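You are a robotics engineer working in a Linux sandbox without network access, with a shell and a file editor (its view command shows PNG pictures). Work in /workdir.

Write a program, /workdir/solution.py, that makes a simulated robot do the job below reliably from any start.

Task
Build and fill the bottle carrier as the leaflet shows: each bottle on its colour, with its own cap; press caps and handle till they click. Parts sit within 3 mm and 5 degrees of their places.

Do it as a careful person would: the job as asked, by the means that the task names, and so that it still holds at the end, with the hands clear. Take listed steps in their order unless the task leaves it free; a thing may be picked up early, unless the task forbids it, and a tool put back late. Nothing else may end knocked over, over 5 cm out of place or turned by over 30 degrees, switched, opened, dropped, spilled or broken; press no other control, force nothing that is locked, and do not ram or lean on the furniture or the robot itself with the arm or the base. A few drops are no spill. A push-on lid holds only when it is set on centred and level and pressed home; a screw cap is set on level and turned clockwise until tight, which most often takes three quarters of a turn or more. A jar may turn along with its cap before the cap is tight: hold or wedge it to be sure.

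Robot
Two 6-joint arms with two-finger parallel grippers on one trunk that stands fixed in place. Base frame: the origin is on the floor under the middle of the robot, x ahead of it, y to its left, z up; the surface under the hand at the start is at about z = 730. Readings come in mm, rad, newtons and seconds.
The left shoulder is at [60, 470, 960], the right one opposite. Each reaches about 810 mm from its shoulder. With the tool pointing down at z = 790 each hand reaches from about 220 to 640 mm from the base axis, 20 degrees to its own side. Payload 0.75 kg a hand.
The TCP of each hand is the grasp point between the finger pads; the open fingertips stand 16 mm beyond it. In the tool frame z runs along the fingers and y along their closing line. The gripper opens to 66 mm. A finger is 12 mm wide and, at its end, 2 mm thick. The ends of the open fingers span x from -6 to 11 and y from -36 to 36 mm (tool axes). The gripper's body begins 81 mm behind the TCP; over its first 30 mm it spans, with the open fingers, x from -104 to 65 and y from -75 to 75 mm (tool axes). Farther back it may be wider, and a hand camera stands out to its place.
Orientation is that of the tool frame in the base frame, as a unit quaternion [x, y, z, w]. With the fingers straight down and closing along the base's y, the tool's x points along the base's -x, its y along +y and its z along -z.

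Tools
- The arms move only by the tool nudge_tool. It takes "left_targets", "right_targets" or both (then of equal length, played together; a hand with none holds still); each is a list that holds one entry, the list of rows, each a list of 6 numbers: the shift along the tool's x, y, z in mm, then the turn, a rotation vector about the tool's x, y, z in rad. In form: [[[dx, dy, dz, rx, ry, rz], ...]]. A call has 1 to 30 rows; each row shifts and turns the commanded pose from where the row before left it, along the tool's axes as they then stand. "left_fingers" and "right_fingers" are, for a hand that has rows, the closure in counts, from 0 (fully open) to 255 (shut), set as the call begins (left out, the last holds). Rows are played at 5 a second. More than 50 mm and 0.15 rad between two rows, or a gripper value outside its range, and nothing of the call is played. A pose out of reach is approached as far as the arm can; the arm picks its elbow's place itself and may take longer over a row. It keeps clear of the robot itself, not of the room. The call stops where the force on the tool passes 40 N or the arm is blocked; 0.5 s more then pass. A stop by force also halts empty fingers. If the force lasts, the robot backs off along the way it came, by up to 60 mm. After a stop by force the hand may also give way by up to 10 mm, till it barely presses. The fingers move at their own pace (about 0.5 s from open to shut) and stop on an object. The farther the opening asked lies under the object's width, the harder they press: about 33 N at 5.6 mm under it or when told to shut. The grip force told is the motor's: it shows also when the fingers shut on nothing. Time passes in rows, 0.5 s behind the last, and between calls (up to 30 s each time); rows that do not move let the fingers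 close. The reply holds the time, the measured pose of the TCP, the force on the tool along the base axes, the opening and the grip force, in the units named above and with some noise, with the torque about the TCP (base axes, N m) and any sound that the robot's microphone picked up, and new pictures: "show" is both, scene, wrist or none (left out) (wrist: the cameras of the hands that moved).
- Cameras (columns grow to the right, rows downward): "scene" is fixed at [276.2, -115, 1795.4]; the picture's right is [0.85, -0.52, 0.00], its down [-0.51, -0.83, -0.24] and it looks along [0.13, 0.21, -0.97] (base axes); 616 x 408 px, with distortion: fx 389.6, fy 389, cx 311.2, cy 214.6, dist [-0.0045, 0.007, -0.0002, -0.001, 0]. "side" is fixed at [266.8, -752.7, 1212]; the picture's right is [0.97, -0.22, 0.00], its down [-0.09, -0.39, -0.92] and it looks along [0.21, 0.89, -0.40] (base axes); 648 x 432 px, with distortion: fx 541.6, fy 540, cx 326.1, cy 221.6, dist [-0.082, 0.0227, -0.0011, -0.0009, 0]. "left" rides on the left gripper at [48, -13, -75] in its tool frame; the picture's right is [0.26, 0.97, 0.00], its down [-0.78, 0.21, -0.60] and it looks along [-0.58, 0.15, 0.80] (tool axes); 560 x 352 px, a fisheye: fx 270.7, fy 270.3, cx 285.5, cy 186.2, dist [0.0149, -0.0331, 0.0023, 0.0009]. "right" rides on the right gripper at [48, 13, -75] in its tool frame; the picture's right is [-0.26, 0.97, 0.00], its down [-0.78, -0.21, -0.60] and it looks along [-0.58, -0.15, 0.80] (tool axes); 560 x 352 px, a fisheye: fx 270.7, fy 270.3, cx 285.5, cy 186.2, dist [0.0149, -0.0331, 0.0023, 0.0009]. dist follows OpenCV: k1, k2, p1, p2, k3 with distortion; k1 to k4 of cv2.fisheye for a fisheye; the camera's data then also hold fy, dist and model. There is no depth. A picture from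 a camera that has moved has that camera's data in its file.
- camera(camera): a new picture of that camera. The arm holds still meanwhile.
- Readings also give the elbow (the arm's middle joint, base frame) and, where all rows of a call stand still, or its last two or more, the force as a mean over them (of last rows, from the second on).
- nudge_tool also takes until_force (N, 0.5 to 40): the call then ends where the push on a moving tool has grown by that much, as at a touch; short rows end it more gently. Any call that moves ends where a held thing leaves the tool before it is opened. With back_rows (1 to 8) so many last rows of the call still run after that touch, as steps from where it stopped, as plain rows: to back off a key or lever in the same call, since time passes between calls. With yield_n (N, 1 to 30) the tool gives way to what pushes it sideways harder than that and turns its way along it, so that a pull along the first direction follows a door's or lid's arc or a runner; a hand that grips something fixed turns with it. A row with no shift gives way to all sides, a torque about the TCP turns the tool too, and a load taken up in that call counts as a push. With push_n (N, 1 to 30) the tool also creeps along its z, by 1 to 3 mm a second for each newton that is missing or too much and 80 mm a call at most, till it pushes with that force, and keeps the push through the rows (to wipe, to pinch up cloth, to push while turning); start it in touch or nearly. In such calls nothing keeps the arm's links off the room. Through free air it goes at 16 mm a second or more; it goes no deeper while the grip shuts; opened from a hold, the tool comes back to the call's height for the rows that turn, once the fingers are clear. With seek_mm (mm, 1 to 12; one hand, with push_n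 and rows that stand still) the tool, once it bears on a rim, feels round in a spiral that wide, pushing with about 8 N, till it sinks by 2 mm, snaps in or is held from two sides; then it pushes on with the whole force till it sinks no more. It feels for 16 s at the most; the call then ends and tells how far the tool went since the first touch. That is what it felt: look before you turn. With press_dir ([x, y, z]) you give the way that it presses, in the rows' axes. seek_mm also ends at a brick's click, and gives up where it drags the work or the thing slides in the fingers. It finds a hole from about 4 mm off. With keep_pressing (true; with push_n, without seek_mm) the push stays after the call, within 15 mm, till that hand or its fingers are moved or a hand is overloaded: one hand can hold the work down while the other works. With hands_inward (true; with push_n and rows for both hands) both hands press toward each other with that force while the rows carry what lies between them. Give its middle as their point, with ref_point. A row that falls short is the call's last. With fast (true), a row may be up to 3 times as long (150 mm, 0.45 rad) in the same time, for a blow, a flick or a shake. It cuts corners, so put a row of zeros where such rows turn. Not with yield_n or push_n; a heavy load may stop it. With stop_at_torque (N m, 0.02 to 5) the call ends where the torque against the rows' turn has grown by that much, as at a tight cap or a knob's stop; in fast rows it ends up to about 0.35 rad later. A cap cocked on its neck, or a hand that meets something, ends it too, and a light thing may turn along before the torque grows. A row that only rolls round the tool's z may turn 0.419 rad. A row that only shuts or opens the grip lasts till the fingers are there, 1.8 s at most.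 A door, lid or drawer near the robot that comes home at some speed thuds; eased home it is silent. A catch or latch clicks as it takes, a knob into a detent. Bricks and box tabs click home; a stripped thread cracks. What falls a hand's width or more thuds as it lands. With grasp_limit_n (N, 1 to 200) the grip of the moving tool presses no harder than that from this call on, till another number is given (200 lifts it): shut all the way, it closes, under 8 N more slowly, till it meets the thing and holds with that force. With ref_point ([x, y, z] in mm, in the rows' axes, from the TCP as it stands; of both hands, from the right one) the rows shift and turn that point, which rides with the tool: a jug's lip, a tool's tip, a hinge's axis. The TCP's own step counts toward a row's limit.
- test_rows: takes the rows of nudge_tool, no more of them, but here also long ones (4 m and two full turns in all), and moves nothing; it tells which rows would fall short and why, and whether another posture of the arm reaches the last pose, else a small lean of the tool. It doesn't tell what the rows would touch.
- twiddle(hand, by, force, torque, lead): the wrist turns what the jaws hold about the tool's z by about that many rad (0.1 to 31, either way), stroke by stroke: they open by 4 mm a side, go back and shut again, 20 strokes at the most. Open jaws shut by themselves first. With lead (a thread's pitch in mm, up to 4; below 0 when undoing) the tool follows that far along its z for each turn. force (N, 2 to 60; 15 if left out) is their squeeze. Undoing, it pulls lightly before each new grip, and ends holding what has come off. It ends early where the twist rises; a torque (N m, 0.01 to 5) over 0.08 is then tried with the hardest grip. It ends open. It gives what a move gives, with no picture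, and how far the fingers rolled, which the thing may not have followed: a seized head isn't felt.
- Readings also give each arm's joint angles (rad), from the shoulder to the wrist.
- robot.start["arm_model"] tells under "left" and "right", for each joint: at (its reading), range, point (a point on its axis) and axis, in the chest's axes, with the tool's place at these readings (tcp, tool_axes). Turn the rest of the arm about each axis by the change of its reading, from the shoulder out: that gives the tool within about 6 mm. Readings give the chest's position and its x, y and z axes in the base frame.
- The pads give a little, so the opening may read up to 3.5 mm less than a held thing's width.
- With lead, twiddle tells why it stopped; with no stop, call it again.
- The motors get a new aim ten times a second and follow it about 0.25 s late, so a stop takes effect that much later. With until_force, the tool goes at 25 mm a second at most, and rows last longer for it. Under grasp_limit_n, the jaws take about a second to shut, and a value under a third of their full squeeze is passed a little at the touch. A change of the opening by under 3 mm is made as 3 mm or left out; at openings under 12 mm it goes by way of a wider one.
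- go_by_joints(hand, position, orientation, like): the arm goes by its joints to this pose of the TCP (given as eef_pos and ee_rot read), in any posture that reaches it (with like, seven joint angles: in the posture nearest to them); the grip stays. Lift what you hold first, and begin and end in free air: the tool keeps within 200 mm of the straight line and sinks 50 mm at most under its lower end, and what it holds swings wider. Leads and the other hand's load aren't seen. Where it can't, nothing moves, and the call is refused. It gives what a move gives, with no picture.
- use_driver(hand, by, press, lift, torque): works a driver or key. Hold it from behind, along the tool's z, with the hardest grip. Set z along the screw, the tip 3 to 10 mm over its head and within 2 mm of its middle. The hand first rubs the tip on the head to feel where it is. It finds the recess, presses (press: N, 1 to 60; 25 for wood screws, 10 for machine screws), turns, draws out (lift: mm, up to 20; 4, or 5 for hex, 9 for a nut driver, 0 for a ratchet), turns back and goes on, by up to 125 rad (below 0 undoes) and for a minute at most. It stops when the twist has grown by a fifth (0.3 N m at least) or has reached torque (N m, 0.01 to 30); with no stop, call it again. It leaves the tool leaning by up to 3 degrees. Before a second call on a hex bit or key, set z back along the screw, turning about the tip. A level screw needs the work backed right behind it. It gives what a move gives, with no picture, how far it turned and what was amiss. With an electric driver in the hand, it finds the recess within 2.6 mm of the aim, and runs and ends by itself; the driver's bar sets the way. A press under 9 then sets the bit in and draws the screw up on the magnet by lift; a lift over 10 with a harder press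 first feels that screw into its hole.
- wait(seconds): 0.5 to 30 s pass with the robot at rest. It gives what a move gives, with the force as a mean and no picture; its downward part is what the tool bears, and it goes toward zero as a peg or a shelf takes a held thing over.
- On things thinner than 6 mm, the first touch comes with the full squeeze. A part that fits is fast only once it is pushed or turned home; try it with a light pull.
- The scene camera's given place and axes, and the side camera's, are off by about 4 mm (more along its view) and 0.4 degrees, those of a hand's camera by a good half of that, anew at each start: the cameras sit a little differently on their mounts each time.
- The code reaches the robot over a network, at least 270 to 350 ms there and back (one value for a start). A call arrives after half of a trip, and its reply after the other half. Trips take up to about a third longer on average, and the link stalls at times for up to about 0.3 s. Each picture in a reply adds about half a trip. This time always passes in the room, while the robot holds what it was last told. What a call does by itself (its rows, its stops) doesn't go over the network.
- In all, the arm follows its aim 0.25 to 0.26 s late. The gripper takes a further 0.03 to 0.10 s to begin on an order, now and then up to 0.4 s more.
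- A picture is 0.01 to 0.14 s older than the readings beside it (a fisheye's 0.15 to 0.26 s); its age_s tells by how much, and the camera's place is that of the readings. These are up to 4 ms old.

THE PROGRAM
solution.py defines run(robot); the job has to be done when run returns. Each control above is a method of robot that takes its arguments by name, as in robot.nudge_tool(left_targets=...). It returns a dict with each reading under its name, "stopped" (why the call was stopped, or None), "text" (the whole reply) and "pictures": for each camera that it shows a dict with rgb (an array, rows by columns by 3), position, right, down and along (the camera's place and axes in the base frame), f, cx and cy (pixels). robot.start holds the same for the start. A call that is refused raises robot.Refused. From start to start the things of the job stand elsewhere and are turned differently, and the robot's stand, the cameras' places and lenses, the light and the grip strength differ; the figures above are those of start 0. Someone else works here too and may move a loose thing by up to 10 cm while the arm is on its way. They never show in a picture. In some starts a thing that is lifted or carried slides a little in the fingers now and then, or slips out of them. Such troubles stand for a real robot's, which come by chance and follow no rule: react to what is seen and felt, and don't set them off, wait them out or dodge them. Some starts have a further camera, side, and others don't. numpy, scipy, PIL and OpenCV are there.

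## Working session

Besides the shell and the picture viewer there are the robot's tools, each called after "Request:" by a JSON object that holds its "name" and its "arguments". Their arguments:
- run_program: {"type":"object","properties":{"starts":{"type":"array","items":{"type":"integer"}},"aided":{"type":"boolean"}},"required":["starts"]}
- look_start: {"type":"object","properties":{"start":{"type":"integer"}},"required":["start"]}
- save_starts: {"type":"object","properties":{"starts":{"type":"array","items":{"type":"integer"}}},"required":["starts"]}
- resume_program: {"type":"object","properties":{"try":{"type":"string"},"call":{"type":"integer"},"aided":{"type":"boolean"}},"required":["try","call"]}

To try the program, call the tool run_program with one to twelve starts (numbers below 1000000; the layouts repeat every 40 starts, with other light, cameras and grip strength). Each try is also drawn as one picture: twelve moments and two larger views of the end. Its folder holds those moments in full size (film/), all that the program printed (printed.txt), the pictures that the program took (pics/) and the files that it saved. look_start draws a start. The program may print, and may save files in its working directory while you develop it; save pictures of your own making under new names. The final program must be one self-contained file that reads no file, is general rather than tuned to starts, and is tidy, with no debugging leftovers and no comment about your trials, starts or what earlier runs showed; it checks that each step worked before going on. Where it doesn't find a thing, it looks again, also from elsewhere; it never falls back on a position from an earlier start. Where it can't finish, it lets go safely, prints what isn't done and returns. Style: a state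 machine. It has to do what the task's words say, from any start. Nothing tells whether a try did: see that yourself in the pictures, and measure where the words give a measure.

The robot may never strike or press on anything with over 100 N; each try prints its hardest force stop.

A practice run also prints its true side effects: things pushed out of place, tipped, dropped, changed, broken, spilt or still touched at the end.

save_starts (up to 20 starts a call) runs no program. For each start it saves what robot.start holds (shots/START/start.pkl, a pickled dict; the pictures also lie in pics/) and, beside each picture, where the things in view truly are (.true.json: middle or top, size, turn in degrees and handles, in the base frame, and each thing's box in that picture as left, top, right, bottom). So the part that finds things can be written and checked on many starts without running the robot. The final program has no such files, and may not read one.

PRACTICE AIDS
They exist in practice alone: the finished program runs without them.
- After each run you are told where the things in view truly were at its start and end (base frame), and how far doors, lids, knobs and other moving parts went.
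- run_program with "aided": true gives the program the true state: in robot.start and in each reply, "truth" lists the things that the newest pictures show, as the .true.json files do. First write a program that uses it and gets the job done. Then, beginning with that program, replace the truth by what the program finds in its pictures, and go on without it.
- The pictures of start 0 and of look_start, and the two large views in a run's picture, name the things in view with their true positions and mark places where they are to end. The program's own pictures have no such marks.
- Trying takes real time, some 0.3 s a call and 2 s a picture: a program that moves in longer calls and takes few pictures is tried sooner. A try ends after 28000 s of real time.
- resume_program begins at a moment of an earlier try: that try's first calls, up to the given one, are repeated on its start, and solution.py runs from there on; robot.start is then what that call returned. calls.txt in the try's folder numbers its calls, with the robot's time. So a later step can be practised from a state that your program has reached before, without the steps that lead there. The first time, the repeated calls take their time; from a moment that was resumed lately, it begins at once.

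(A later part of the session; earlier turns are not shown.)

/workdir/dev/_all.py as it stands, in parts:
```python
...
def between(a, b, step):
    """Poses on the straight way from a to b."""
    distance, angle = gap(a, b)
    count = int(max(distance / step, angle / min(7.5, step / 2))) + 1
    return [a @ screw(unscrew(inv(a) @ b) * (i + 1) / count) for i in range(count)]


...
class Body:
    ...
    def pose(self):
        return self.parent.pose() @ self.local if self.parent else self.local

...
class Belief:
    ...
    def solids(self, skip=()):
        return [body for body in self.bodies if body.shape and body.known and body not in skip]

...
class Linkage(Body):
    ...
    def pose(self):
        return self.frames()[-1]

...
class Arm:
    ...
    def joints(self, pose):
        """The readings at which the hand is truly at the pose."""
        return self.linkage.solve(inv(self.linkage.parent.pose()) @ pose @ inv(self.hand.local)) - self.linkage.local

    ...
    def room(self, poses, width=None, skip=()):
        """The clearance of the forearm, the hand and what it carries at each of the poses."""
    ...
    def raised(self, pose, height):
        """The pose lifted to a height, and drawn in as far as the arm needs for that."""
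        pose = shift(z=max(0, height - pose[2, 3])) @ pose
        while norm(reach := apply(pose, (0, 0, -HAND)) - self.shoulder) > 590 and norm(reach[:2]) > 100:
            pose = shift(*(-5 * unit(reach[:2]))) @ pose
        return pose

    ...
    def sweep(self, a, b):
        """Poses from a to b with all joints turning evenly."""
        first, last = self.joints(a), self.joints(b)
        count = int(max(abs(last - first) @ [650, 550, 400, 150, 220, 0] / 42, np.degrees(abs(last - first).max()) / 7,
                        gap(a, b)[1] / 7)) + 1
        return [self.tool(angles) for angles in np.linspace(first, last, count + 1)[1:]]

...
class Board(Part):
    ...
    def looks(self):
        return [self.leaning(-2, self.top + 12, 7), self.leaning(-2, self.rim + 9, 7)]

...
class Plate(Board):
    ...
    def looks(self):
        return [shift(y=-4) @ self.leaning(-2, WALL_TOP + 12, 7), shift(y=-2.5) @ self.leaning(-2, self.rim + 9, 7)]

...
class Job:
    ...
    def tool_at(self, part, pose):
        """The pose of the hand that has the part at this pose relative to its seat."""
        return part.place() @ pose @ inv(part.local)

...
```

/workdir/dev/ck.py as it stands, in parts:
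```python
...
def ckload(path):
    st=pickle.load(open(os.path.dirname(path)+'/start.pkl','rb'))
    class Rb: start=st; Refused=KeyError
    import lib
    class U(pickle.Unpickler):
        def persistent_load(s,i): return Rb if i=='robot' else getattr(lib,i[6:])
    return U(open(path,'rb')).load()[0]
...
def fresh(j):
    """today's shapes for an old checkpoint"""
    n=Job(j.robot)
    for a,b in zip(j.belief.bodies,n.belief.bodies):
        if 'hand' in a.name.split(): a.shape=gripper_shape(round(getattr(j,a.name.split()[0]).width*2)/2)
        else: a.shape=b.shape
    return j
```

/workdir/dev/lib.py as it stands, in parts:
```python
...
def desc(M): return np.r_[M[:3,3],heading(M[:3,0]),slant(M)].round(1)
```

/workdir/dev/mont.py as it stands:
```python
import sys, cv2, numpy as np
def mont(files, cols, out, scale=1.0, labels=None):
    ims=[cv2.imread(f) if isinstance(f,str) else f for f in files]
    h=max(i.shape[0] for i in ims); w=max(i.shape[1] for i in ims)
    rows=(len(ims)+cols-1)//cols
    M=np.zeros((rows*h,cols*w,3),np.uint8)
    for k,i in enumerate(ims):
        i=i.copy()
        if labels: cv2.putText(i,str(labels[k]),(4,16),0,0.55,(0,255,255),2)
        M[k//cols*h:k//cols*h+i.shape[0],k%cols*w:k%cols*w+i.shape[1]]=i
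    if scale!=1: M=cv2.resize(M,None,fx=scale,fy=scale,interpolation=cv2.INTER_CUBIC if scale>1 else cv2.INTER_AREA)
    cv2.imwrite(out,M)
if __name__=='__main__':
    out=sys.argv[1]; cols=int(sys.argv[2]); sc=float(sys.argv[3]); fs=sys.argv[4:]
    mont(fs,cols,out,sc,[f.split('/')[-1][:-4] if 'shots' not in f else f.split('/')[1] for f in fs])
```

```bash
cd /workdir; cat dev/wrap.py dev/sum.sh dev/brief.sh dev/tr.py dev/ck.py; cat dev/rel.py
```

```text
# ======== practice wrapper (not part of the final program)
import pickle, sys, os, time, io, traceback
np.set_printoptions(suppress=True,precision=1,linewidth=200)
RESUME=None; UNTIL=None; EXP=None
#OPTIONS
class Proxy:
    def __init__(s,robot):
        s.r=robot; s.start=robot.start; s.Refused=robot.Refused; s.log=[('start',{},robot.start)]; s.n=0; s.t=0
    def __getattr__(s,name):
        def f(**k):
            s.n+=1
            try: r=getattr(s.r,name)(**k)
            except s.Refused as e: print('   REFUSED',name,e); s.log.append((name,k,e)); raise
            s.log.append((name,k,r)); s.t=r.get('time_s',s.t); s.last=r
            x=[l for l in r['text'].split('\n') if l and not l.startswith(('left_','right_','chest','time_s','left j','right j','stops so far'))] if name!='camera' else ''
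            if x: print('   TXT',s.n,x)
            return r
        return f
def _d(M): return np.r_[M[:3,3],heading(M[:3,0]),slant(M)]
def _e(M): return unscrew(M)*[1,1,1,57.3,57.3,57.3]
PX=None; VIEWS=[]
_obs=Belief.observe
def _observe(self,body,views,least=0.45):
    b=body.pose().copy(); q=_obs(self,body,views,least)
    if q is not None: print(f'      obs {body.name} {"+".join(v.tag for v in views)} q={q:.2f}{"" if q>=least else " REJ"}',_e(inv(b)@body.pose()) if q>=least else '')
    return q
Belief.observe=_observe
def _flush():
    os.makedirs('ov',exist_ok=True)
    while VIEWS:
        v=VIEWS.pop(); im=cv2.resize(np.clip(v.image,0,255).astype(np.uint8)[...,::-1],None,fx=1.5,fy=1.5,interpolation=cv2.INTER_CUBIC)
        for b in v.camera.belief.solids():
            if b.name in('room','forearm'): continue
            s=Sighting(v,b)
            if len(s.points):
                for u in (s.pixels(s.points)+.5)*1.5-.5: cv2.circle(im,tuple(np.round(u*16).astype(int)),11,(255,255,0),-1,cv2.LINE_AA,4)
        cv2.imwrite(f'ov/{v.tag}.jpg',im,[1,88])
_vi=View.__init__
def _vinit(self,p,c):
    _vi(self,p,c); self.tag=f'{PX.n:04d}{c.name[0]}'
    if OVERLAY and PX.n: VIEWS.append(self)
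View.__init__=_vinit
OVERLAY=globals().get('OVERLAY',True)
_pl=Arm.play
def _play(self,rows,**o):
    _flush(); _pl(self,rows,**o)
    if o: print(f'   {PX.n} {self.name[0]} fingers',o.get(self.name+'_fingers'),'w',self.width,'F',PX.last[self.name+'_gripper_force'])
Arm.play=_play
_mv=Arm.drive
def _drive(self,*poses,**k):
    _flush(); _mv(self,*poses,**k); P=self.pose(); T=poses[-1]; held=[b for b in self.belief.bodies if b.parent is self.hand and isinstance(b,Part)]
    print(f'   {PX.n} {self.name[0]} t{PX.t:.0f} to',T[:3,3].round(),'err',self.miss(),f'{gap(P,T)[1]:.1f}d F',np.array(PX.last[self.name+'_force']).round(),k.get('push') or '',*[('part',b.error()[:3,3]) [1] for b in held if b.home.known and norm(b.error()[:2,3])<20])
Arm.drive=_drive
class _P(pickle.Pickler):
    def persistent_id(s,o):
        if isinstance(o,Proxy): return 'robot'
        if isinstance(o,type) and o.__name__ in globals() and globals()[o.__name__] is o: return 'class:'+o.__name__
class _U(pickle.Unpickler):
    def persistent_load(s,i): return PX if i=='robot' else globals()[i[6:]]
def _load(path):
    old,n=_U(open(path,'rb')).load(); job=Job(PX); PX.n=n
    keep=[i for i,b in enumerate(old.belief.bodies) if b.name!='scene']; ix=np.concatenate([np.arange(6*i,6*i+6) for i in keep]); old.belief.cov=old.belief.cov[np.ix_(ix,ix)]; old.belief.bodies=[old.belief.bodies[i] for i in keep]
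    m={id(a):b for a,b in zip(old.belief.bodies,job.belief.bodies)}; m.update({id(a):b for a,b in zip(old.arms,job.arms)})
    tr=lambda v: m.get(id(v),v)
    job.belief.cov=old.belief.cov; job.belief.random=old.belief.random
    for a,b in [*zip(old.belief.bodies,job.belief.bodies),*zip(old.arms,job.arms),(old,job)]:
        for k,v in vars(a).items():
            if k in('belief','robot','seat','holds','rim','eye','limbs','span','scene') or k=='shape' or (a is old and isinstance(v,list) and k not in('log',)) : continue
            setattr(b,k,tr(v))
    for a in job.arms: a.hand.shape=gripper_shape(round(a.width*2)/2)
    return job
def run(robot):
    global PX
    real=sys.stdout; sys.stdout=open('out.txt','w',buffering=1); PX=Proxy(robot); t0=time.time(); job=None
    try:
        if RESUME:
            PX.start=pickle.load(open(os.path.dirname(RESUME)+'/start.pkl','rb')); job=_load(RESUME)
        else: job=Job(PX)
        os.makedirs('ck',exist_ok=True); pickle.dump(PX.start,open('ck/start.pkl','wb'))
        if EXP: EXP(job); job.state=None
        while job.state:
            _flush(); name=job.part.name if job.part else ''
            print(f'== {PX.n} {job.state} {name} t={PX.t:.0f} real={time.time()-t0:.0f} cpu={time.process_time():.0f}')
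            if UNTIL and eval(UNTIL): break
            _P(open(f'ck/{PX.n:04d}_{job.state}.pkl','wb')).dump((job,PX.n))
            if job.state=='check': p=job.part; print('CHECK',p.name,p.seated(),p.clicked,_e(p.error()),_e(p.home.error())[:3] if isinstance(p,Cap) else '')
            job.step()
        _flush()
    except Exception: traceback.print_exc(file=sys.stdout); traceback.print_exc(file=real)
    finally:
        pickle.dump(PX.log,open('log.pkl','wb'))
        if job:
            for b in job.belief.solids(): print('END',b.name,_d(b.pose()))
            for a in job.arms: print('END',a.name,np.degrees(a.linkage.local),a.linkage.parent.local[:3,3]-a.shoulder)
        sys.stdout=real
#!/bin/bash
# dev/sum.sh run : states only, with setbacks and checks
grep -v "^ \|^END" /workdir/runs/$1/out.txt | awk '/^== /{ if($3=="grasp"||$3=="recover"||$3=="locate"||$3=="inspect"||$3=="finish"||$3=="draw") printf "%s:%s ",$2,substr($3,1,4); last=$0; next} {print}END{print last}' | sed 's/  */ /g; s/\[ /[/g; s/ \]/]/g; s/-0\. /0 /g; s/CHECK //' | cut -c1-${2:-150}
#!/bin/bash
# dev/brief.sh run from to : moves and texts only, plus observations of the current part
/workdir/dev/log.sh $1 $2 $3 | awk '/^== /{k=($5 ~ /^t=/) ? $4 : $4" "$5; print $1,$2,$3,$4,$5; next} /^ obs /{ if (index($0,"obs " k)==0) next; if (prev==$2 $3 $4) next; prev=$2 $3 $4} {print}' | sed 's/ t[0-9]* to//; s/\. / /g; s/\.\]/]/g' | cut -c1-${4:-130}
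"""tr.py run from to name: log lines with the thing's true place in the carrier's frame"""
from rel import *
import re,subprocess
run,a,b,name=sys.argv[1],int(sys.argv[2]),int(sys.argv[3]),sys.argv[4]
C=calls('../runs/'+run)
for l in subprocess.run(['./brief.sh',run,str(a),str(b)],capture_output=True,text=True).stdout.split('\n'):
    m=re.match(r' (\d+) ',l); x=''
    if m and int(m[1]) in C and not isinstance(C[int(m[1])][2],Exception):
        T=C[int(m[1])][2].get('truth') or []; K=tcar(T)
        if K is not None: x=' | '+' '.join(f"{apply(inv(K),t['centre']).round(1).tolist()} t{t['tilt']}" for t in T if name in t['name'] and norm(np.array(t['centre'][:2])-K[:2,3])<130)
    print(l.rstrip()+x.replace(',',''))
"""load a checkpoint offline"""
from lib import *
import __main__
def ckload(path):
    st=pickle.load(open(os.path.dirname(path)+'/start.pkl','rb'))
    class Rb: start=st; Refused=KeyError
    import lib
    class U(pickle.Unpickler):
        def persistent_load(s,i): return Rb if i=='robot' else getattr(lib,i[6:])
    return U(open(path,'rb')).load()[0]
def calls(run):
    """{call number: (name,args,reply)}"""
    L=pickle.load(open(run+'/log.pkl','rb')); first=int([l for l in open(run+'/out.txt') if l.startswith('==')][0].split()[1])
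    return {first+i:x for i,x in enumerate(L) if i}
def pic_view(job,C,n,mounts={}):
    name=C[n][1]['camera']; a=getattr(job,name); p=C[n][2]['pictures'][name]; st=job.robot.start
    m=inv(shift(*a.shoulder)@a.reading(st))@camera_pose(st['pictures'][name])
    a.linkage.angles=a.linkage.solve(shift(*-a.shoulder)@camera_pose(p)@inv(m))
    return View(p,a.camera)
def fresh(j):
    """today's shapes for an old checkpoint"""
    n=Job(j.robot)
    for a,b in zip(j.belief.bodies,n.belief.bodies):
        if 'hand' in a.name.split(): a.shape=gripper_shape(round(getattr(j,a.name.split()[0]).width*2)/2)
        else: a.shape=b.shape
    return j
"""estimate vs truth relative to the carrier, at checkpoints"""
from ck import *
def tcar(T):
    c=[t for t in T if 'base' in t['name']]
    return shift(*c[0]['centre'][:2],730)@turn('z',c[0]['yaw'])@shift(0,4.5) if c else None
def kfit(T):
    """carrier pose from the base and the seated dividers"""
    K=tcar(T)
    if K is None: return None
    return K
if __name__=='__main__':
 for run in sys.argv[2:]:
  C=calls(run); print(run)
  for f in sorted(glob.glob(run+'/ck/0*.pkl')):
    n,st=os.path.basename(f)[:-4].split('_'); n=int(n)
    if st not in sys.argv[1] or n not in C: continue
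    j=ckload(f); p=j.part; T=[t for k in(n-1,n) if k in C for t in (C[k][2].get('truth') or [])]; K=tcar(T)
    if isinstance(p,Cap): p=p.home
    t=[t for t in T if p.name.replace(' ',' juice ') in t['name'] or p.name in t['name'] or ('plate' in p.name and 'plate' in t['name'])]
    if K is None or not t: continue
    E=inv(j.carrier.pose())@p.pose(); mid=apply(E,p.shape.bounds()[0]); tt=min((apply(inv(K),x['centre']) for x in t),key=lambda x:norm(x-mid))
    print(n,st,j.part.name,'est',p.error()[:2,3].round(1),'est-true',(mid-tt).round(1),' abs: carrier',(j.carrier.pose()[:3,3]-K[:3,3]).round(1),round(wrap(heading(j.carrier.pose()[:,0])-heading(K[:,0])),1))
```

```bash
cd /workdir; dev/sum.sh 026_start2; dev/brief.sh 026_start2 70 100; cat dev/log.sh; cat dev/lib.py | head -30
```

```text
33:draw 48:draw 64:draw 77:gras carry: the right arm has no free way
90:reco carry: the right arm has no free way
91:reco carry: the right arm has no free way
92:reco carry: the right arm has no free way
93:reco carry: the right arm has no free way
94:reco carry: the right arm has no free way
95:reco carry: the right arm has no free way
96:reco carry: the right arm has no free way
97:reco carry: the right arm has no free way
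98:reco carry: the right arm has no free way
99:reco carry: the right arm has no free way
100:reco carry: the right arm has no free way
101:reco carry: the right arm has no free way
102:reco carry: the right arm has no free way
103:reco carry: the right arm has no free way
104:reco carry: the right arm has no free way
105:fini not done: the long divider
not done: the short divider
not done: the short divider
not done: the name plate
not done: the red bottle
not done: the orange bottle
not done: the yellow bottle
not done: the green bottle
not done: the blue bottle
not done: the purple bottle
not done: the red cap
not done: the orange cap
not done: the yellow cap
not done: the green cap
not done: the blue cap
not done: the purple cap
not done: the handle
== 105 finish long divider t=266 real=262 cpu=40
 71 l [300 330 1000] err [-0.7 0.1 1.1] 0.1d F [4 -2 0] 
 72 r [270 -34 860] err [-1 -1.1 -0.7] 0.3d F [-2 -3 1] 
 obs right hand 0073r q=0.99 [0 0 0 0 0 0]
 obs carrier 0073r q=0.94 [0.3 -0.2 0 0 0 0.1]
 74 r [316 8 874] err [0.9 -0.4 -1.4] 0.1d F [-4 -5 0] 
 obs right hand 0075r q=0.93 [0 0 0 0 0 0]
 obs carrier 0075r q=0.91 [0.4 -0.1 0 0 0 0.1]
 76 r [252 13 874] err [-0.5 -0.2 0.1] 0.2d F [3 8 -1] 
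 obs right hand 0077r q=0.94 [0 0 0 0 0 0]
 obs carrier 0077r q=0.94 [-0.2 0.1 0 0 0 0.1]
== 77 choose t=202 real=183
== 77 grasp long divider
 78 r fingers 146 w 28.1 F 0.0
 80 r [515 -280 855] err [-0.5 -1.3 -0.8] 0.1d F [0 0 2] 
 obs long divider 0081r q=0.79 [-0.5 0.4 0 0 -0.1 -0.1]
 82 r [516 -257 807] err [0.7 -1 -0.1] 0.3d F [-3 -1 2] 
 obs long divider 0083r q=0.85 [-0.7 0.4 0 0 -0.1 -0.1]
 84 r [517 -248 787] err [1.3 -0.2 0.8] 0.1d F [-2 0 2] 
 85 r [517 -248 787] err [1.7 0.5 0.7] 0.2d F [-1 -1 0] 
 86 r [517 -248 787] err [0.1 0.3 0.2] 0.2d F [-2 0 1] 
 87 r fingers 254 w 3.8 F 33.1
 88 r [517 -247 827] err [-1.2 -1.1 -2] 0.5d F [4 1 -3] 
== 88 carry long divider
 90 l [358 47 900] err [1.5 0.6 -0.2] 0.1d F [-2 3 0] 
carry: the right arm has no free way
== 90 recover long divider
 91 r [516 -247 829] err [-0.1 -0.1 -1.2] 0.1d F [4 1 -4] 
== 91 carry long divider
carry: the right arm has no free way
== 91 recover long divider
 92 r [516 -247 829] err [-0.4 0.1 -0.8] 0.0d F [5 1 -4] 
== 92 carry long divider
carry: the right arm has no free way
== 92 recover long divider
 93 r [515 -247 829] err [-0.3 -0.2 -0.4] 0.0d F [4 0 -4] 
== 93 carry long divider
carry: the right arm has no free way
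== 93 recover long divider
 94 r [515 -248 829] err [-0.2 0.1 -0.1] 0.1d F [3 1 -4] 
== 94 carry long divider
carry: the right arm has no free way
== 94 recover long divider
 95 r [515 -247 829] err [-0.4 -0.1 -0.3] 0.0d F [5 1 -3] 
== 95 carry long divider
carry: the right arm has no free way
== 95 recover long divider
 96 r [514 -248 829] err [-0.1 0.1 0] 0.0d F [4 0 -2] 
== 96 carry long divider
carry: the right arm has no free way
== 96 recover long divider
 97 r [514 -247 829] err [-0.3 0.1 0.1] 0.2d F [4 0 -3] 
== 97 carry long divider
carry: the right arm has no free way
== 97 recover long divider
 98 r [514 -247 829] err [-0.1 0 0.3] 0.2d F [2 0 -3] 
== 98 carry long divider
carry: the right arm has no free way
== 98 recover long divider
 99 r [514 -247 829] err [0 0.3 0.7] 0.2d F [5 0 -3] 
== 99 carry long divider
carry: the right arm has no free way
== 99 recover long divider
 100 r [514 -247 830] err [-0.1 0 0.3] 0.0d F [4 1 -2] 
== 100 carry long divider
carry: the right arm has no free way
== 100 recover long divider
#!/bin/bash
# dev/log.sh run from_call to_call : compact log
awk -v a=$2 -v b=$3 '/^== /{n=$2} /^   [0-9]+ /{n=$1} (n>=a&&n<=b&&!/^END/){print}' /workdir/runs/$1/out.txt | sed 's/  */ /g; s/\[ /[/g; s/ \]/]/g; s/-0\. /0 /g; s/-0\.\]/0]/g; s/0\. /0 /g' | cut -c1-170
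import glob, pickle, json, sys, os
sys.path.insert(0,'/workdir/dev')
exec(compile(''.join(open(f).read() for f in sorted(glob.glob('/workdir/src/*.py'))),'/workdir/dev/_all.py','exec'))
open('/workdir/dev/_all.py','w').write(''.join(open(f).read() for f in sorted(glob.glob('/workdir/src/*.py'))))
from mont import mont
np.set_printoptions(suppress=True,precision=2,linewidth=200)
def draw(view,bodies,sc=2,crop=None):
    im=cv2.resize(np.clip(view.image,0,255).astype(np.uint8)[...,::-1],None,fx=sc,fy=sc,interpolation=cv2.INTER_CUBIC)
    for b in bodies:
        if not(b.known and b.shape): continue
        s=Sighting(view,b)
        if len(s.points):
            for u in (s.pixels(s.points)+.5)*sc-.5: cv2.circle(im,tuple(np.round(u*16).astype(int)),13,(255,255,0),-1,cv2.LINE_AA,4)
    if crop: im=im[int(crop[1]*sc):int(crop[3]*sc),int(crop[0]*sc):int(crop[2]*sc)]
    return im
def desc(M): return np.r_[M[:3,3],heading(M[:3,0]),slant(M)].round(1)
```

```bash
cd /workdir; dev/sum.sh 026_start4; dev/brief.sh 026_start4 126 165
```

```text
32:draw 49:draw 62:gras long divider True False [-0.5 0.1 0.2 0.2 0.2 0.1] 
97:gras short divider True False [-0.7 -0.3 -0.2 0. 0.2 -0.2] 
126:gras short divider False False [-3.6 0.3 27.8 0.9 11.1 -0.] 
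162:gras short divider True False [-0.4 -0.6 -0.1 0.1 -0.3 -0.1] 
191:gras name plate False False [-0.1 3.5 -0.4 3.3 -0.9 0.] 
222:gras insert: something is in the way of the right hand
242:reco name plate True False [-1.1 -0.2 -0.4 2. 0.1 -0.3] 
264:gras green bottle True False [0.3 0. 0. 0 0 -0.] 
292:gras insert: something is in the way of the left hand
315:reco purple bottle True False [-0.2 0. 0. 0. 0. 0.] 
330:gras orange bottle True False [-0.7 -0.4 0. 0. 0. 0.] 
362:gras yellow bottle True False [-0.7 -1. 0. 0. 0 -0.] 
390:gras red bottle True False [-0.5 -0.5 0. 0 0 0.] 
418:gras blue bottle True False [-0.3 0. 0 0 0 0.] 
442:gras red cap True False [-1. 0.9 1.2 0.7 0. 0.] [0. 0. 0.]
red cap True True [-0.7 0.6 0. 0.4 0.1 0.] [0.1 0.1 0.]
482:gras orange cap True False [-1.1 0.3 0.8 0.4 0.6 -0.] [-0.7 0.1 0.]
orange cap True True [-1.1 0.1 -0.2 0.1 0.8 -0.] [-0.7 0.4 -0.]
520:gras yellow cap True False [0.1 -0.3 1.1 -0.1 0.4 0.] [-1.4 -1.7 -0.]
yellow cap True True [0.4 -0.4 -0.2 0.1 0.8 0.] [-0.7 -1.2 0.]
563:gras green cap True False [-0.2 -0.1 0.9 -0.3 0.5 -0.] [0.3 0.1 0.]
green cap True True [-1.6 0.9 -0.1 -0.2 0.8 -0.] [2.2 0.5 0.]
602:gras blue cap False False [2.1 -0.3 1.4 -0.6 -0.5 -0.] [-0.4 0.5 -0.]
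blue cap True True [2. -0.2 0 -0.7 0.8 0.] [0.1 0.7 -0.]
642:gras purple cap True False [0 0.6 0.9 -0.3 0.6 0.] [-0.1 0.2 -0.]
purple cap True True [-0.3 0. 0.2 -0.2 1.1 -0.] [0.3 0.2 0.]
684:gras handle True False [-0.3 1.6 0.9 0.5 -0.3 -0.3] 
handle True True [-0.2 0.3 -0.1 0. -0.1 -0.2] 
732:insp 740:fini == 740 finish handle t=1224 real=1412 cpu=109
== 126 check short divider
CHECK short divider True False [-0.7 -0.3 -0.2 0 0.2 -0.2] 
== 126 choose short divider
== 126 grasp short divider
 127 r fingers 146 w 27.7 F 0.1
 128 r [460 -114 866] err [-0.1 -0.3 -1.4] 0.3d F [7 6 -2] 
 obs short divider 0129r q=0.95 [-0.2 -0.5 0 0 0 -0.1]
 130 r [460 -114 813] err [0.5 -1.6 -2.6] 0.1d F [1 1 1] 
 obs short divider 0131r q=0.91 [-0.2 0.5 0 0 0 0.1]
 132 r [460 -114 791] err [-0.2 -1.9 -1.2] 0.1d F [1 1 2] 
 133 r [460 -114 791] err [-0.8 -1.8 -3.7] 0.1d F [0 2 0] 
 134 r [460 -114 791] err [-2.2 -0.5 -4.2] 0.5d F [-4 -3 0] 
 135 r [460 -114 791] err [0.2 0.5 -5.4] 0.5d F [0 -1 0] 
 136 r fingers 254 w 3.9 F 33.2
 137 r [461 -114 825] err [0.6 -0.2 -0.5] 0.3d F [0 0 -3] 
== 137 carry short divider
 138 r [334 -7 864] err [-0.1 -2.4 -0.6] 0.5d F [2 1 2] [1.6 -2.7 75]
 obs short divider 0139l q=0.75 [0 0 -0.1 0 0.1 0]
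 obs short divider 0140r q=0.78 [0.1 -0.3 0 -0.2 0 0.1]
 obs short divider 0139l+0140r q=0.95 [0.2 0.7 0.3 0.4 -0.3 -0.2]
 141 r [333 -6 843] err [1 -1.9 -1.6] 0.5d F [0 0 2] [2.7 -2.1 53.5]
 obs short divider 0142l q=0.69 REJ 
 obs short divider 0143r q=0.81 [0 -0.1 -0.1 -0.2 0 0]
 obs short divider 0142l+0143r q=0.90 [0 0 -0.1 0 0.1 0.1]
== 143 insert short divider
 144 r [333 -6 837] err [0.3 -2.1 -2] 0.4d F [0 1 2] [2.1 -2.3 47]
 145 r [333 -6 837] err [-0.1 -1.5 -3.6] 0.2d F [0 -1 1] [1.7 -1.6 45.4]
 146 r [333 -6 837] err [-0.5 -0.7 -3.7] 0.1d F [1 0 1] [1.3 -0.6 45.3]
 147 r [333 -6 830] err [-0.1 0.5 -1.8] 0.8d F [1 1 2] [1.9 0.9 40.1]
 148 r [329 -6 830] err [1.2 -0.5 0.9] 1.0d F [4 7 -3] [-0.6 0.2 42.7]
 149 r [331 -6 825] err [0.6 -0.3 3.8] 1.3d F [-3 -5 3] [-1.1 0.5 41.8]
 150 r [331 -6 825] err [2.2 -1.5 -0.4] 1.3d F [0 -4 5] 4 [0.4 -0.6 37.7]
 151 r [333 -6 820] err [2 -0.3 2.5] 1.1d F [0 -3 1] [0.7 0.4 35.9]
 152 r [333 -6 820] err [3.1 -0.5 -2.1] 1.2d F [-1 -5 2] 4 [1.5 0.2 31.6]
 153 r [333 -6 813] err [3.7 0.1 2.2] 1.3d F [3 1 5] [2.5 0.9 28.8]
 154 r [333 -6 813] err [4.4 -1.1 -1.4] 1.3d F [3 2 4] 4 [3.3 -0.2 25.2]
 155 r [334 -6 801] err [4.5 -0.2 9.9] 1.3d F [-4 -12 17] [3.8 0.6 24.2]
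 156 r [334 -6 801] err [4.2 0.3 9.6] 1.3d F [-4 -7 20] 4 [3.5 1.1 23.9]
 157 r [334 -6 801] err [4.4 0.4 8.8] 1.3d F [-5 -9 22] 8 [3.7 1.2 23.1]
 158 r [334 -6 810] err [4 0.2 -0.1] 1.3d F [0 -2 4] [3.3 1 23]
== 158 release short divider
 159 r fingers 189 w 16.8 F 0.0
 160 r [331 -5 867] err [-1.5 -0.1 0] 0.4d F [0 1 -3] 
 obs short divider 0161l q=0.75 [-0.1 0 0 0 0 0]
 obs short divider 0162r q=0.91 [0 -0.1 0 -0.2 0 0]
 obs short divider 0161l+0162r q=0.76 [-1.8 1.9 3.7 -0.1 -6.7 0.2]
== 162 check short divider
CHECK short divider False False [-3.6 0.3 27.8 0.9 11.1 0] 
== 162 choose short divider
== 162 grasp short divider
 163 r [295 -8 898] err [0.3 -3.8 -1.5] 0.3d F [3 5 -2] 
 obs short divider 0164r q=1.00 [0 0 0 0 0 0]
 165 r [295 -7 845] err [0.2 -1.7 -0.1] 0.1d F [0 1 2] 
 obs short divider 0166r q=0.97 [0 0 0 0 0 0]
```

```bash
cd /workdir/dev; python tr.py 026_start4 120 165 "divider" | grep "|" | cut -c1-230; cd ..; python dev/mont.py /tmp/m.png 2 0.9 runs/026_start4/ov/0142l.jpg runs/026_start4/ov/0143r.jpg runs/026_start4/ov/0161l.jpg runs/026_start4/ov/0162r.jpg
```

```text
 120 r [283 58 817] err [0.9 -1.2 -2] 0.5d F [0 -1 3] [-0.3 -1.1 24.4] | [1.1 -0.5 37.0] t0 [-30.9 -1.0 61.0] t1
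 121 r [283 58 805] err [0 -1.2 -1.7] 0.4d F [0 2 1] [-0.8 -1.3 12.4] | [0.1 -0.5 37.0] t0 [-31.9 -0.9 50.0] t0
 122 r [283 58 791] err [0 -1.1 -0.4] 0.4d F [0 2 2] [-0.9 -1.2 0] | [0.1 -0.5 37.0] t0 [-31.9 -0.9 37.0] t0
 123 r fingers 189 w 16.8 F 0.1 | [0.1 -0.5 37.0] t0 [-31.9 -0.9 37.0] t0
 124 r [283 56 850] err [-1.7 -1 0.2] 0.5d F [0 0 -2] | [0.1 -0.5 37.0] t0 [-31.9 -0.9 37.0] t0
 127 r fingers 146 w 27.7 F 0.1 | [0.1 -0.5 37.0] t0 [-31.9 -0.9 37.0] t0
 128 r [460 -114 866] err [-0.1 -0.3 -1.4] 0.3d F [7 6 -2] | [0.1 -0.5 37.0] t0 [-31.9 -0.9 37.0] t0
 130 r [460 -114 813] err [0.5 -1.6 -2.6] 0.1d F [1 1 1] | [0.1 -0.5 37.0] t0 [-31.9 -0.9 37.0] t0
 132 r [460 -114 791] err [-0.2 -1.9 -1.2] 0.1d F [1 1 2] | [0.1 -0.5 37.0] t0 [-31.9 -0.9 37.0] t0
 133 r [460 -114 791] err [-0.8 -1.8 -3.7] 0.1d F [0 2 0] | [0.1 -0.5 37.0] t0 [-31.9 -0.9 37.0] t0
 134 r [460 -114 791] err [-2.2 -0.5 -4.2] 0.5d F [-4 -3 0] | [0.1 -0.5 37.0] t0 [-31.9 -0.9 37.0] t0
 135 r [460 -114 791] err [0.2 0.5 -5.4] 0.5d F [0 -1 0] | [0.1 -0.5 37.0] t0 [-31.9 -0.9 37.0] t0
 136 r fingers 254 w 3.9 F 33.2 | [0.1 -0.5 37.0] t0 [-31.9 -0.9 37.0] t0
 137 r [461 -114 825] err [0.6 -0.2 -0.5] 0.3d F [0 0 -3] | [0.1 -0.5 37.0] t0 [-31.9 -0.9 37.0] t0
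 138 r [334 -7 864] err [-0.1 -2.4 -0.6] 0.5d F [2 1 2] [1.6 -2.7 75] | [0.1 -0.5 37.0] t0 [-31.9 -0.9 37.0] t0 [34.1 -0.1 112.0] t3
 141 r [333 -6 843] err [1 -1.9 -1.6] 0.5d F [0 0 2] [2.7 -2.1 53.5] | [0.1 -0.5 37.0] t0 [-31.9 -0.9 37.0] t0 [33.1 0.9 91.0] t3
 144 r [333 -6 837] err [0.3 -2.1 -2] 0.4d F [0 1 2] [2.1 -2.3 47] | [0.1 0.5 37.0] t1 [-31.9 -0.9 37.0] t0 [33.1 -0.1 84.0] t3
 145 r [333 -6 837] err [-0.1 -1.5 -3.6] 0.2d F [0 -1 1] [1.7 -1.6 45.4] | [0.1 0.5 37.0] t1 [-31.9 -0.9 37.0] t0 [33.1 -0.1 83.0] t3
 146 r [333 -6 837] err [-0.5 -0.7 -3.7] 0.1d F [1 0 1] [1.3 -0.6 45.3] | [0.1 0.5 37.0] t1 [-31.9 -0.9 37.0] t0 [32.1 -1.1 83.0] t3
 147 r [333 -6 830] err [-0.1 0.5 -1.8] 0.8d F [1 1 2] [1.9 0.9 40.1] | [0.1 0.5 37.0] t1 [-31.9 -0.9 37.0] t0 [31.1 -0.0 77.0] t4
 148 r [329 -6 830] err [1.2 -0.5 0.9] 1.0d F [4 7 -3] [-0.6 0.2 42.7] | [0.1 -0.5 37.0] t0 [-31.9 -0.9 37.0] t0 [32.0 -3.1 80.0] t4
 149 r [331 -6 825] err [0.6 -0.3 3.8] 1.3d F [-3 -5 3] [-1.1 0.5 41.8] | [-0.9 -0.5 37.0] t0 [-31.9 -0.9 37.0] t0 [32.0 -2.1 79.0] t2
 150 r [331 -6 825] err [2.2 -1.5 -0.4] 1.3d F [0 -4 5] 4 [0.4 -0.6 37.7] | [-0.9 -0.5 37.0] t0 [-31.9 -0.9 37.0] t0 [33.1 -1.1 76.0] t2
 151 r [333 -6 820] err [2 -0.3 2.5] 1.1d F [0 -3 1] [0.7 0.4 35.9] | [-0.9 -0.5 37.0] t0 [-31.9 -0.9 37.0] t0 [32.1 -0.1 75.0] t3
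 152 r [333 -6 820] err [3.1 -0.5 -2.1] 1.2d F [-1 -5 2] 4 [1.5 0.2 31.6] | [-0.9 -0.5 37.0] t0 [-31.9 -0.9 37.0] t0 [32.1 0.9 71.0] t6
 153 r [333 -6 813] err [3.7 0.1 2.2] 1.3d F [3 1 5] [2.5 0.9 28.8] | [-0.9 -0.5 37.0] t0 [-31.9 -0.9 37.0] t0 [32.1 1.9 69.0] t7
 154 r [333 -6 813] err [4.4 -1.1 -1.4] 1.3d F [3 2 4] 4 [3.3 -0.2 25.2] | [-0.9 -0.5 37.0] t0 [-31.9 -0.9 37.0] t0 [32.1 1.9 67.0] t10
 155 r [334 -6 801] err [4.5 -0.2 9.9] 1.3d F [-4 -12 17] [3.8 0.6 24.2] | [-0.9 -0.5 37.0] t0 [-31.9 -0.9 37.0] t0 [32.1 1.9 66.0] t10
 156 r [334 -6 801] err [4.2 0.3 9.6] 1.3d F [-4 -7 20] 4 [3.5 1.1 23.9] | [-0.9 -0.5 37.0] t0 [-31.9 -0.9 37.0] t0 [31.1 2.0 66.0] t10
 157 r [334 -6 801] err [4.4 0.4 8.8] 1.3d F [-5 -9 22] 8 [3.7 1.2 23.1] | [-0.9 -0.5 37.0] t0 [-31.9 -0.9 37.0] t0 [31.1 2.0 65.0] t11
 158 r [334 -6 810] err [4 0.2 -0.1] 1.3d F [0 -2 4] [3.3 1 23] | [-0.9 -0.5 37.0] t0 [-31.9 -0.9 37.0] t0 [31.1 2.0 65.0] t11
 159 r fingers 189 w 16.8 F 0.0 | [-0.9 -0.5 37.0] t0 [-31.9 -0.9 37.0] t0 [31.1 2.0 65.0] t11
 160 r [331 -5 867] err [-1.5 -0.1 0] 0.4d F [0 1 -3] | [-0.9 -0.5 37.0] t0 [-31.9 -0.9 37.0] t0 [31.1 2.0 65.0] t11
 163 r [295 -8 898] err [0.3 -3.8 -1.5] 0.3d F [3 5 -2] | [-0.9 -0.5 37.0] t0 [-31.9 -0.9 37.0] t0 [31.1 2.0 65.0] t11
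 165 r [295 -7 845] err [0.2 -1.7 -0.1] 0.1d F [0 1 2] | [-0.9 -0.5 37.0] t0 [-31.9 -0.9 37.0] t0 [31.1 2.0 65.0] t11
```

View /tmp/m.png

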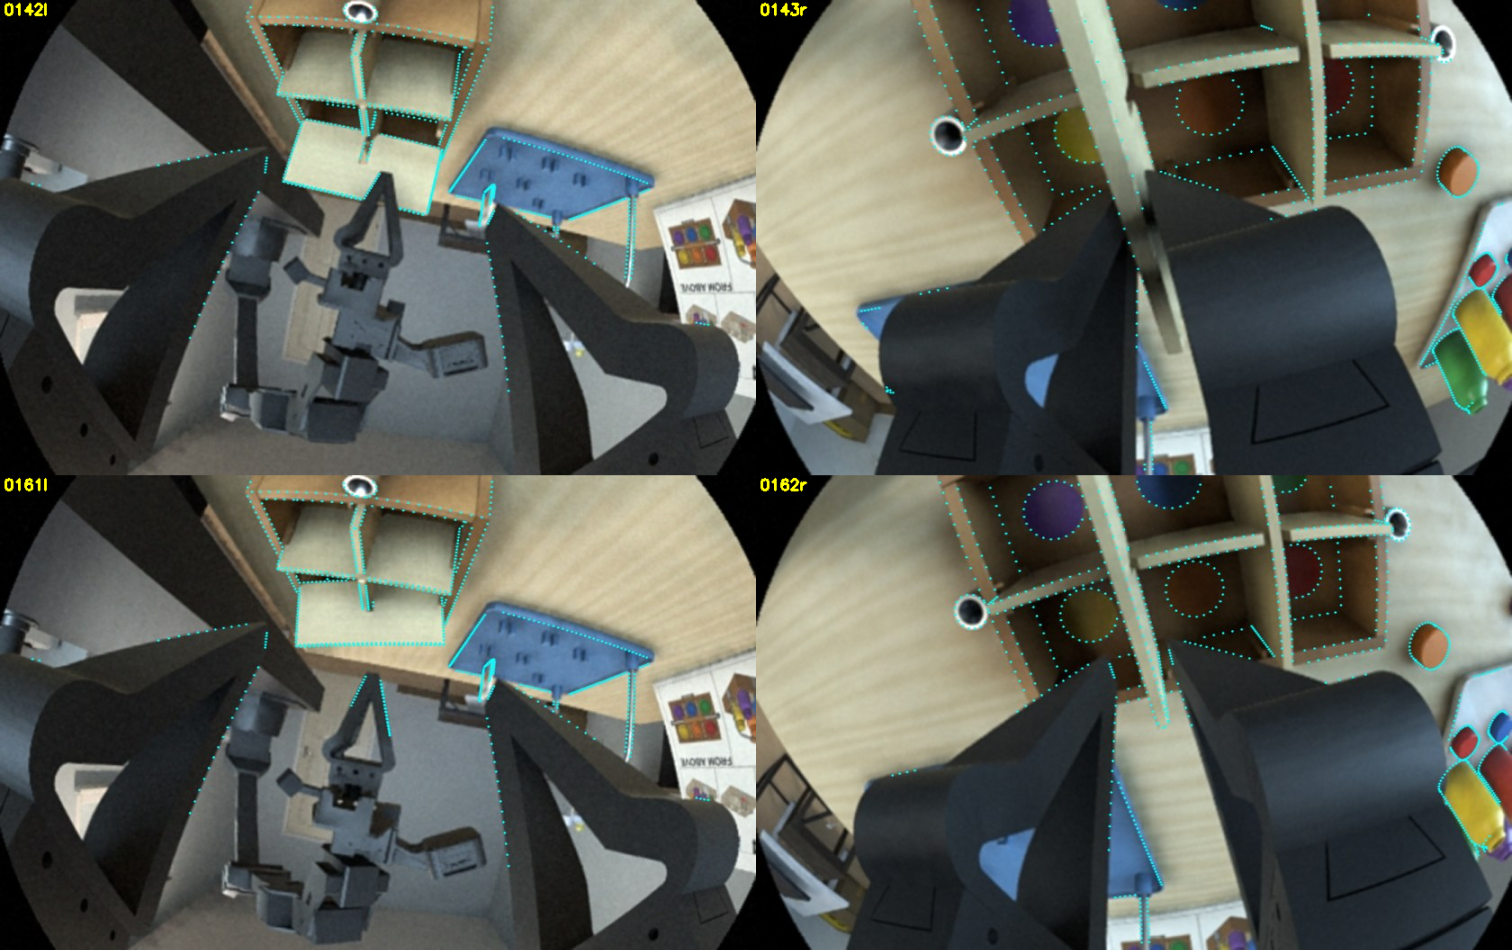

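```bash
cd /workdir/dev; cat > d1.py <<'E'
from ck import *
j=fresh(ckload('../runs/026_start2/ck/0090_recover.pkl')); p=j.part; a=p.arm
goal=a.raised(j.tool_at(p,p.looks()[0]),0); start=a.pose()
print(desc(start),desc(goal),np.degrees(a.joints(start)),np.degrees(a.joints(goal)))
print('ends',a.room([start,goal]))
for b in j.belief.solids(): print(b.name,desc(b.pose()))
def who(poses):
    out=[]
    for b in j.belief.solids():
        if b in a.limbs or b is p: continue
        r=a.room(poses,skip=[x for x in j.belief.bodies if x is not b and x is not p]).min()
        if r<25: out.append((b.name,round(r)))
    return out
for h in max(start[2,3],goal[2,3])+np.arange(0,260,20):
    up,over=a.raised(start,h),a.raised(goal,h)
    print(h,who(a.sweep(up,over)),who(between(over,goal,20)),up[:3,3].round(),over[:3,3].round())
E
OMP_NUM_THREADS=1 python d1.py
```

```text
[ 515.6 -247.3  827.1  -90.8  132.4] [284.9 -39.1 861.2 -90.8 130.1] [  10.14   38.17   92.91   60.47   54.62 -116.21] [  51.92   21.04  118.74   95.7    25.87 -120.84]
ends [12.81 28.21]
left hand [359.8  47.3 899.8  20.1 145. ]
forearm [ 467.5   86.6 1063.4 -148.7   99.5]
right hand [ 515.6 -247.3  827.1  -90.8  132.4]
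forearm [ 512.3 -394.8  961.7  120.3  131. ]
room [0. 0. 0. 0. 0.]
carrier [286.5  32.9 730.   88.8   0. ]
blue tray [ 518.7 -175.9  730.1  -91.6    0. ]
white tray [513.9 368.7 730.   -1.    0. ]
long divider [ 517.7 -175.4  775.7  -91.4    0.3]
short divider [ 464.5 -129.1  736.2  -91.4    0.2]
short divider [ 409.5 -127.5  736.1  -91.7    0.1]
name plate [ 431.3 -250.9  735.9  -91.6    0.7]
red bottle [529.  368.5 736.1  -0.    0. ]
orange bottle [607.5 443.9 736.    0.    0. ]
yellow bottle [528.4 292.  736.1   0.    0. ]
green bottle [604.6 291.3 736.3   0.    0. ]
blue bottle [530.  445.2 735.9  -0.    0. ]
purple bottle [606.1 367.3 736.    0.    0. ]
red cap [465.4 280.9 735.8  -0.    0. ]
orange cap [240.8 308.8 730.   -0.    0. ]
yellow cap [467.3 421.7 736.   -0.    0. ]
green cap [419.7 458.7 736.1  -0.    0. ]
blue cap [466.5 351.2 736.1   0.    0. ]
purple cap [345.9 277.5 729.8  -0.    0. ]
handle [ 573.6 -177.4  736.4  -91.7    1.1]
861.1663122490106 [('left hand', -2), ('short divider', 19), ('short divider', 20), ('handle', 9)] [] [ 516. -247.  861.] [285. -39. 861.]
881.1663122490106 [('left hand', -6), ('handle', 21)] [] [ 516. -247.  881.] [285. -39. 881.]
901.1663122490106 [('left hand', -7)] [] [ 516. -247.  901.] [285. -39. 901.]
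921.1663122490106 [('left hand', -9)] [] [ 516. -247.  921.] [285. -39. 921.]
941.1663122490106 [('left hand', -9)] [] [ 516. -247.  941.] [285. -39. 941.]
961.1663122490106 [('left hand', -12)] [] [ 516. -247.  961.] [285. -39. 961.]
981.1663122490106 [('left hand', -15)] [] [ 516. -247.  981.] [285. -39. 981.]
1001.1663122490106 [('left hand', -19), ('forearm', 23)] [] [ 516. -247. 1001.] [ 285.  -39. 1001.]
1021.1663122490106 [('left hand', -22), ('forearm', 13)] [] [ 516. -247. 1021.] [ 285.  -39. 1021.]
1041.1663122490106 [('left hand', -19), ('forearm', 6)] [('left hand', 18)] [ 516. -247. 1041.] [ 285.  -39. 1041.]
1061.1663122490106 [('left hand', -22), ('forearm', 6)] [('left hand', 18)] [ 516. -247. 1061.] [ 285.  -39. 1061.]
1081.1663122490106 [('left hand', -20), ('forearm', 6)] [('left hand', 18)] [ 516. -247. 1081.] [ 285.  -39. 1081.]
1101.1663122490106 [('left hand', -19), ('forearm', 6)] [('left hand', 17)] [ 516. -247. 1101.] [ 285.  -39. 1101.]
```

```bash
cd /workdir; dev/brief.sh 026_start4 191 243; dev/brief.sh 026_start4 300 318
```

```text
== 191 check short divider
CHECK short divider True False [-0.4 -0.6 -0.1 0.1 -0.3 -0.1] 
== 191 choose short divider
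== 191 grasp name plate
 192 r fingers 146 w 27.7 F 0.0
 193 r [485 -259 872] err [-0.6 0.9 -1.5] 0.3d F [6 3 -1] 
 obs name plate 0194r q=0.98 [-0.4 0.5 0 -0.1 0 -0.4]
 195 r [486 -259 819] err [-0.3 -0.5 -0.7] 0.3d F [0 1 2] 
 obs name plate 0196r q=0.95 [-0.2 -0.2 0 0 0 -0.2]
 197 r [485 -259 797] err [-0.3 -1 1] 0.4d F [1 0 2] 
 198 r fingers 254 w 2.8 F 32.9
 199 r [486 -260 838] err [1.3 -2.4 -0.9] 0.5d F [0 0 -3] 
== 199 carry name plate
 200 r [230 18 868] err [-3.2 -0.5 -1] 0.1d F [0 1 2] [-1.2 -7.2 64.2]
 obs name plate 0201l+0202r q=0.93 [0.5 0 0.6 -0.2 0.4 -0.3]
 203 r [231 19 840] err [1.2 -0.8 -1.7] 0.2d F [0 0 1] [-0.9 -1.4 35.8]
 obs name plate 0204l+0205r q=1.00 [0 -0.1 0.1 0 -0.2 0]
== 205 insert name plate
 206 r [235 19 834] err [-0.8 -0.1 -0.4] 0.4d F [-1 0 2] [-1.6 0.7 31.1]
 207 r [235 19 834] err [-0.9 -0.5 -1.8] 0.4d F [0 -2 1] [-1.2 0.5 29.7]
 208 r [235 19 834] err [-1 -0.6 -2.4] 0.4d F [-2 -2 1] [-1 0.4 29.1]
 209 r [235 19 834] err [-0.9 -0.4 -2.6] 0.2d F [-1 0 1] [-1.2 0.6 28.9]
 210 r [235 19 834] err [-1.1 0.6 -3] 0.4d F [-1 1 1] [-2.3 0.6 28.5]
 211 r [235 19 834] err [-1.1 0.6 -3.2] 0.4d F [-1 -1 1] [-2.4 0.7 28.3]
 212 r [235 19 827] err [-0.8 1.7 0.6] 0.5d F [-1 -1 6] [-3.6 1 25.2]
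 213 r [235 15 827] err [-1.1 2.8 0.4] 0.7d F [1 7 -3] [-0.7 0.9 24.9]
 214 r [235 21 823] err [-0.8 0.8 0] 1.1d F [-4 -6 1] [0.8 1.5 20.6]
 215 r [235 25 819] err [-0.7 0.1 0.1] 1.0d F [-4 -6 2] [1.4 1.6 16.1]
 216 r [235 25 812] err [-0.8 0.3 0.6] 1.3d F [-1 1 3] [0.6 1.7 9.6]
 217 r [235 26 811] err [-0.8 -0.3 -0.7] 1.2d F [-4 -6 0] [1 1.6 7.6]
 218 r [235 26 803] err [-0.9 -0.2 1.5] 1.3d F [0 1 3] [0.8 1.6 2]
== 218 release name plate
 219 r fingers 193 w 15.7 F 0.0
 220 r [237 23 862] err [0 -1.2 -1.9] 0.5d F [0 1 -3] 
 obs name plate 0221l+0222r q=0.99 [-3.5 -1.3 -0.1 2 -0.5 0.4]
== 222 check name plate
CHECK name plate False False [-0.1 3.5 -0.4 3.3 -0.9 0] 
== 222 choose name plate
== 222 grasp name plate
 223 r [232 28 877] err [1.1 -2.3 0.4] 0.3d F [0 0 -2] 
 obs name plate 0224r q=1.00 [-0.1 1.5 -0.1 1.5 0 -0.5]
 225 r [233 28 824] err [0.6 -1.7 -0.5] 0.5d F [0 -1 2] 
 obs name plate 0226r q=0.87 [-0.3 -0.1 -0.1 -0.2 -0.1 0.5]
 227 r [234 28 802] err [0 -0.4 0.5] 0.2d F [0 2 2] 
 228 r fingers 254 w 2.8 F 33.2
 229 r [232 27 842] err [-2.9 -5 -10.6] 1.3d F [0 3 -8] [5.4 1.5 28.9]
== 229 carry name plate
 230 r [228 19 868] err [-3.8 -3.8 -8.5] 1.2d F [3 8 -6] [2.8 -8.4 56.6]
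 obs name plate 0231l+0232r q=0.62 [3.3 -4.4 1.9 -3.5 -2.4 -1.9]
 233 r [230 20 839] err [-4.5 -0.4 -4.8] 1.0d F [0 1 -2] [-0.8 -7.4 32.7]
 obs name plate 0234l+0235r q=0.74 [0.1 0.6 0.5 0.8 0 -0.3]
== 235 insert name plate
 236 r [235 21 832] err [-3.4 1.1 -5.4] 0.6d F [-1 -2 -2] [-2.5 -2.1 26.1]
 237 r [235 21 832] err [1.2 0 -5.4] 0.6d F [-2 -3 -4] [-1.4 2.7 26.1]
 238 r [235 21 832] err [1.6 -0.1 -5.4] 0.6d F [-1 -2 -3] [-1.3 3.2 26]
 239 r [235 21 832] err [1.4 -0.3 -5.5] 0.5d F [-2 -5 -3] [-1.1 2.8 26]
 240 r [235 21 832] err [1.4 -0.2 -5.5] 0.5d F [-2 -3 -4] [-1.2 2.8 26]
 241 r [235 21 832] err [1.7 0.8 -5.7] 0.6d F [0 -1 -3] [-2.5 2.8 25.8]
 242 r [235 21 832] err [1.5 0.7 -5.8] 0.8d F [1 0 -4] [-2.4 2.6 25.7]
insert: something is in the way of the right hand
== 242 recover name plate
 243 r [236 21 841] err [-1.2 -4.7 -7.2] 1.5d F [0 0 -9] [3.3 0.9 32.8]
== 243 carry name plate
 300 l [663 385 929] err [0.6 -1.5 -3.1] 0.7d F [4 -1 -2] 
== 300 carry purple bottle
 301 r [314 -174 898] err [3 0.1 1.6] 0.9d F [4 2 -2] 
 303 l [276 -34 895] err [-1.6 0.6 1.3] 0.3d F [1 -1 2] [-0.5 -1.4 76.3]
 obs purple bottle 0304l+0305r q=0.75 [2.3 0.1 0.4 0 -0.9 0]
 306 l [276 -33 844] err [-0.8 0.7 0.7] 0.6d F [0 -1 1] [-0.1 -0.6 25.7]
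 obs purple bottle 0307l+0308r q=0.82 [0 0 0.1 0 0.1 0]
== 308 insert purple bottle
 309 l [276 -33 826] err [-0.8 1.3 -2.1] 0.4d F [1 -1 2] [-0.9 -0.7 4.9]
 310 l [276 -33 826] err [-1 2 -3.8] 0.3d F [-1 2 2] [-1.9 -0.8 3.2]
 311 l [276 -33 826] err [-1.4 2.7 -5.6] 0.3d F [-1 4 1] [-3 -1.5 1.4]
 312 l [276 -33 826] err [-1.4 0.3 -5.6] 0.4d F [-2 2 1] [0.1 -1.4 1.4]
 313 l [276 -33 826] err [-0.7 -0.6 -5.4] 0.7d F [0 -1 0] [1.3 -0.6 1.6]
 314 l [276 -33 826] err [0.7 0.5 -5.6] 0.5d F [-1 4 0] [-0.1 1.2 1.3]
 315 l [276 -33 826] err [0.8 0.5 -5.7] 0.6d F [-1 3 0] [-0.1 1.4 1.3]
insert: something is in the way of the left hand
== 315 recover purple bottle
 316 l [276 -33 929] err [-1 0.3 -2.4] 0.5d F [0 -1 -2] [-0.5 -0.1 107.6]
== 316 carry purple bottle
 317 l [276 -33 894] err [-0.5 0.8 -1.5] 0.3d F [0 -1 2] [-1 -0.5 73.5]
 obs purple bottle 0318l+0319r q=0.73 [0.4 0 -0.2 0 -0.3 0]
```

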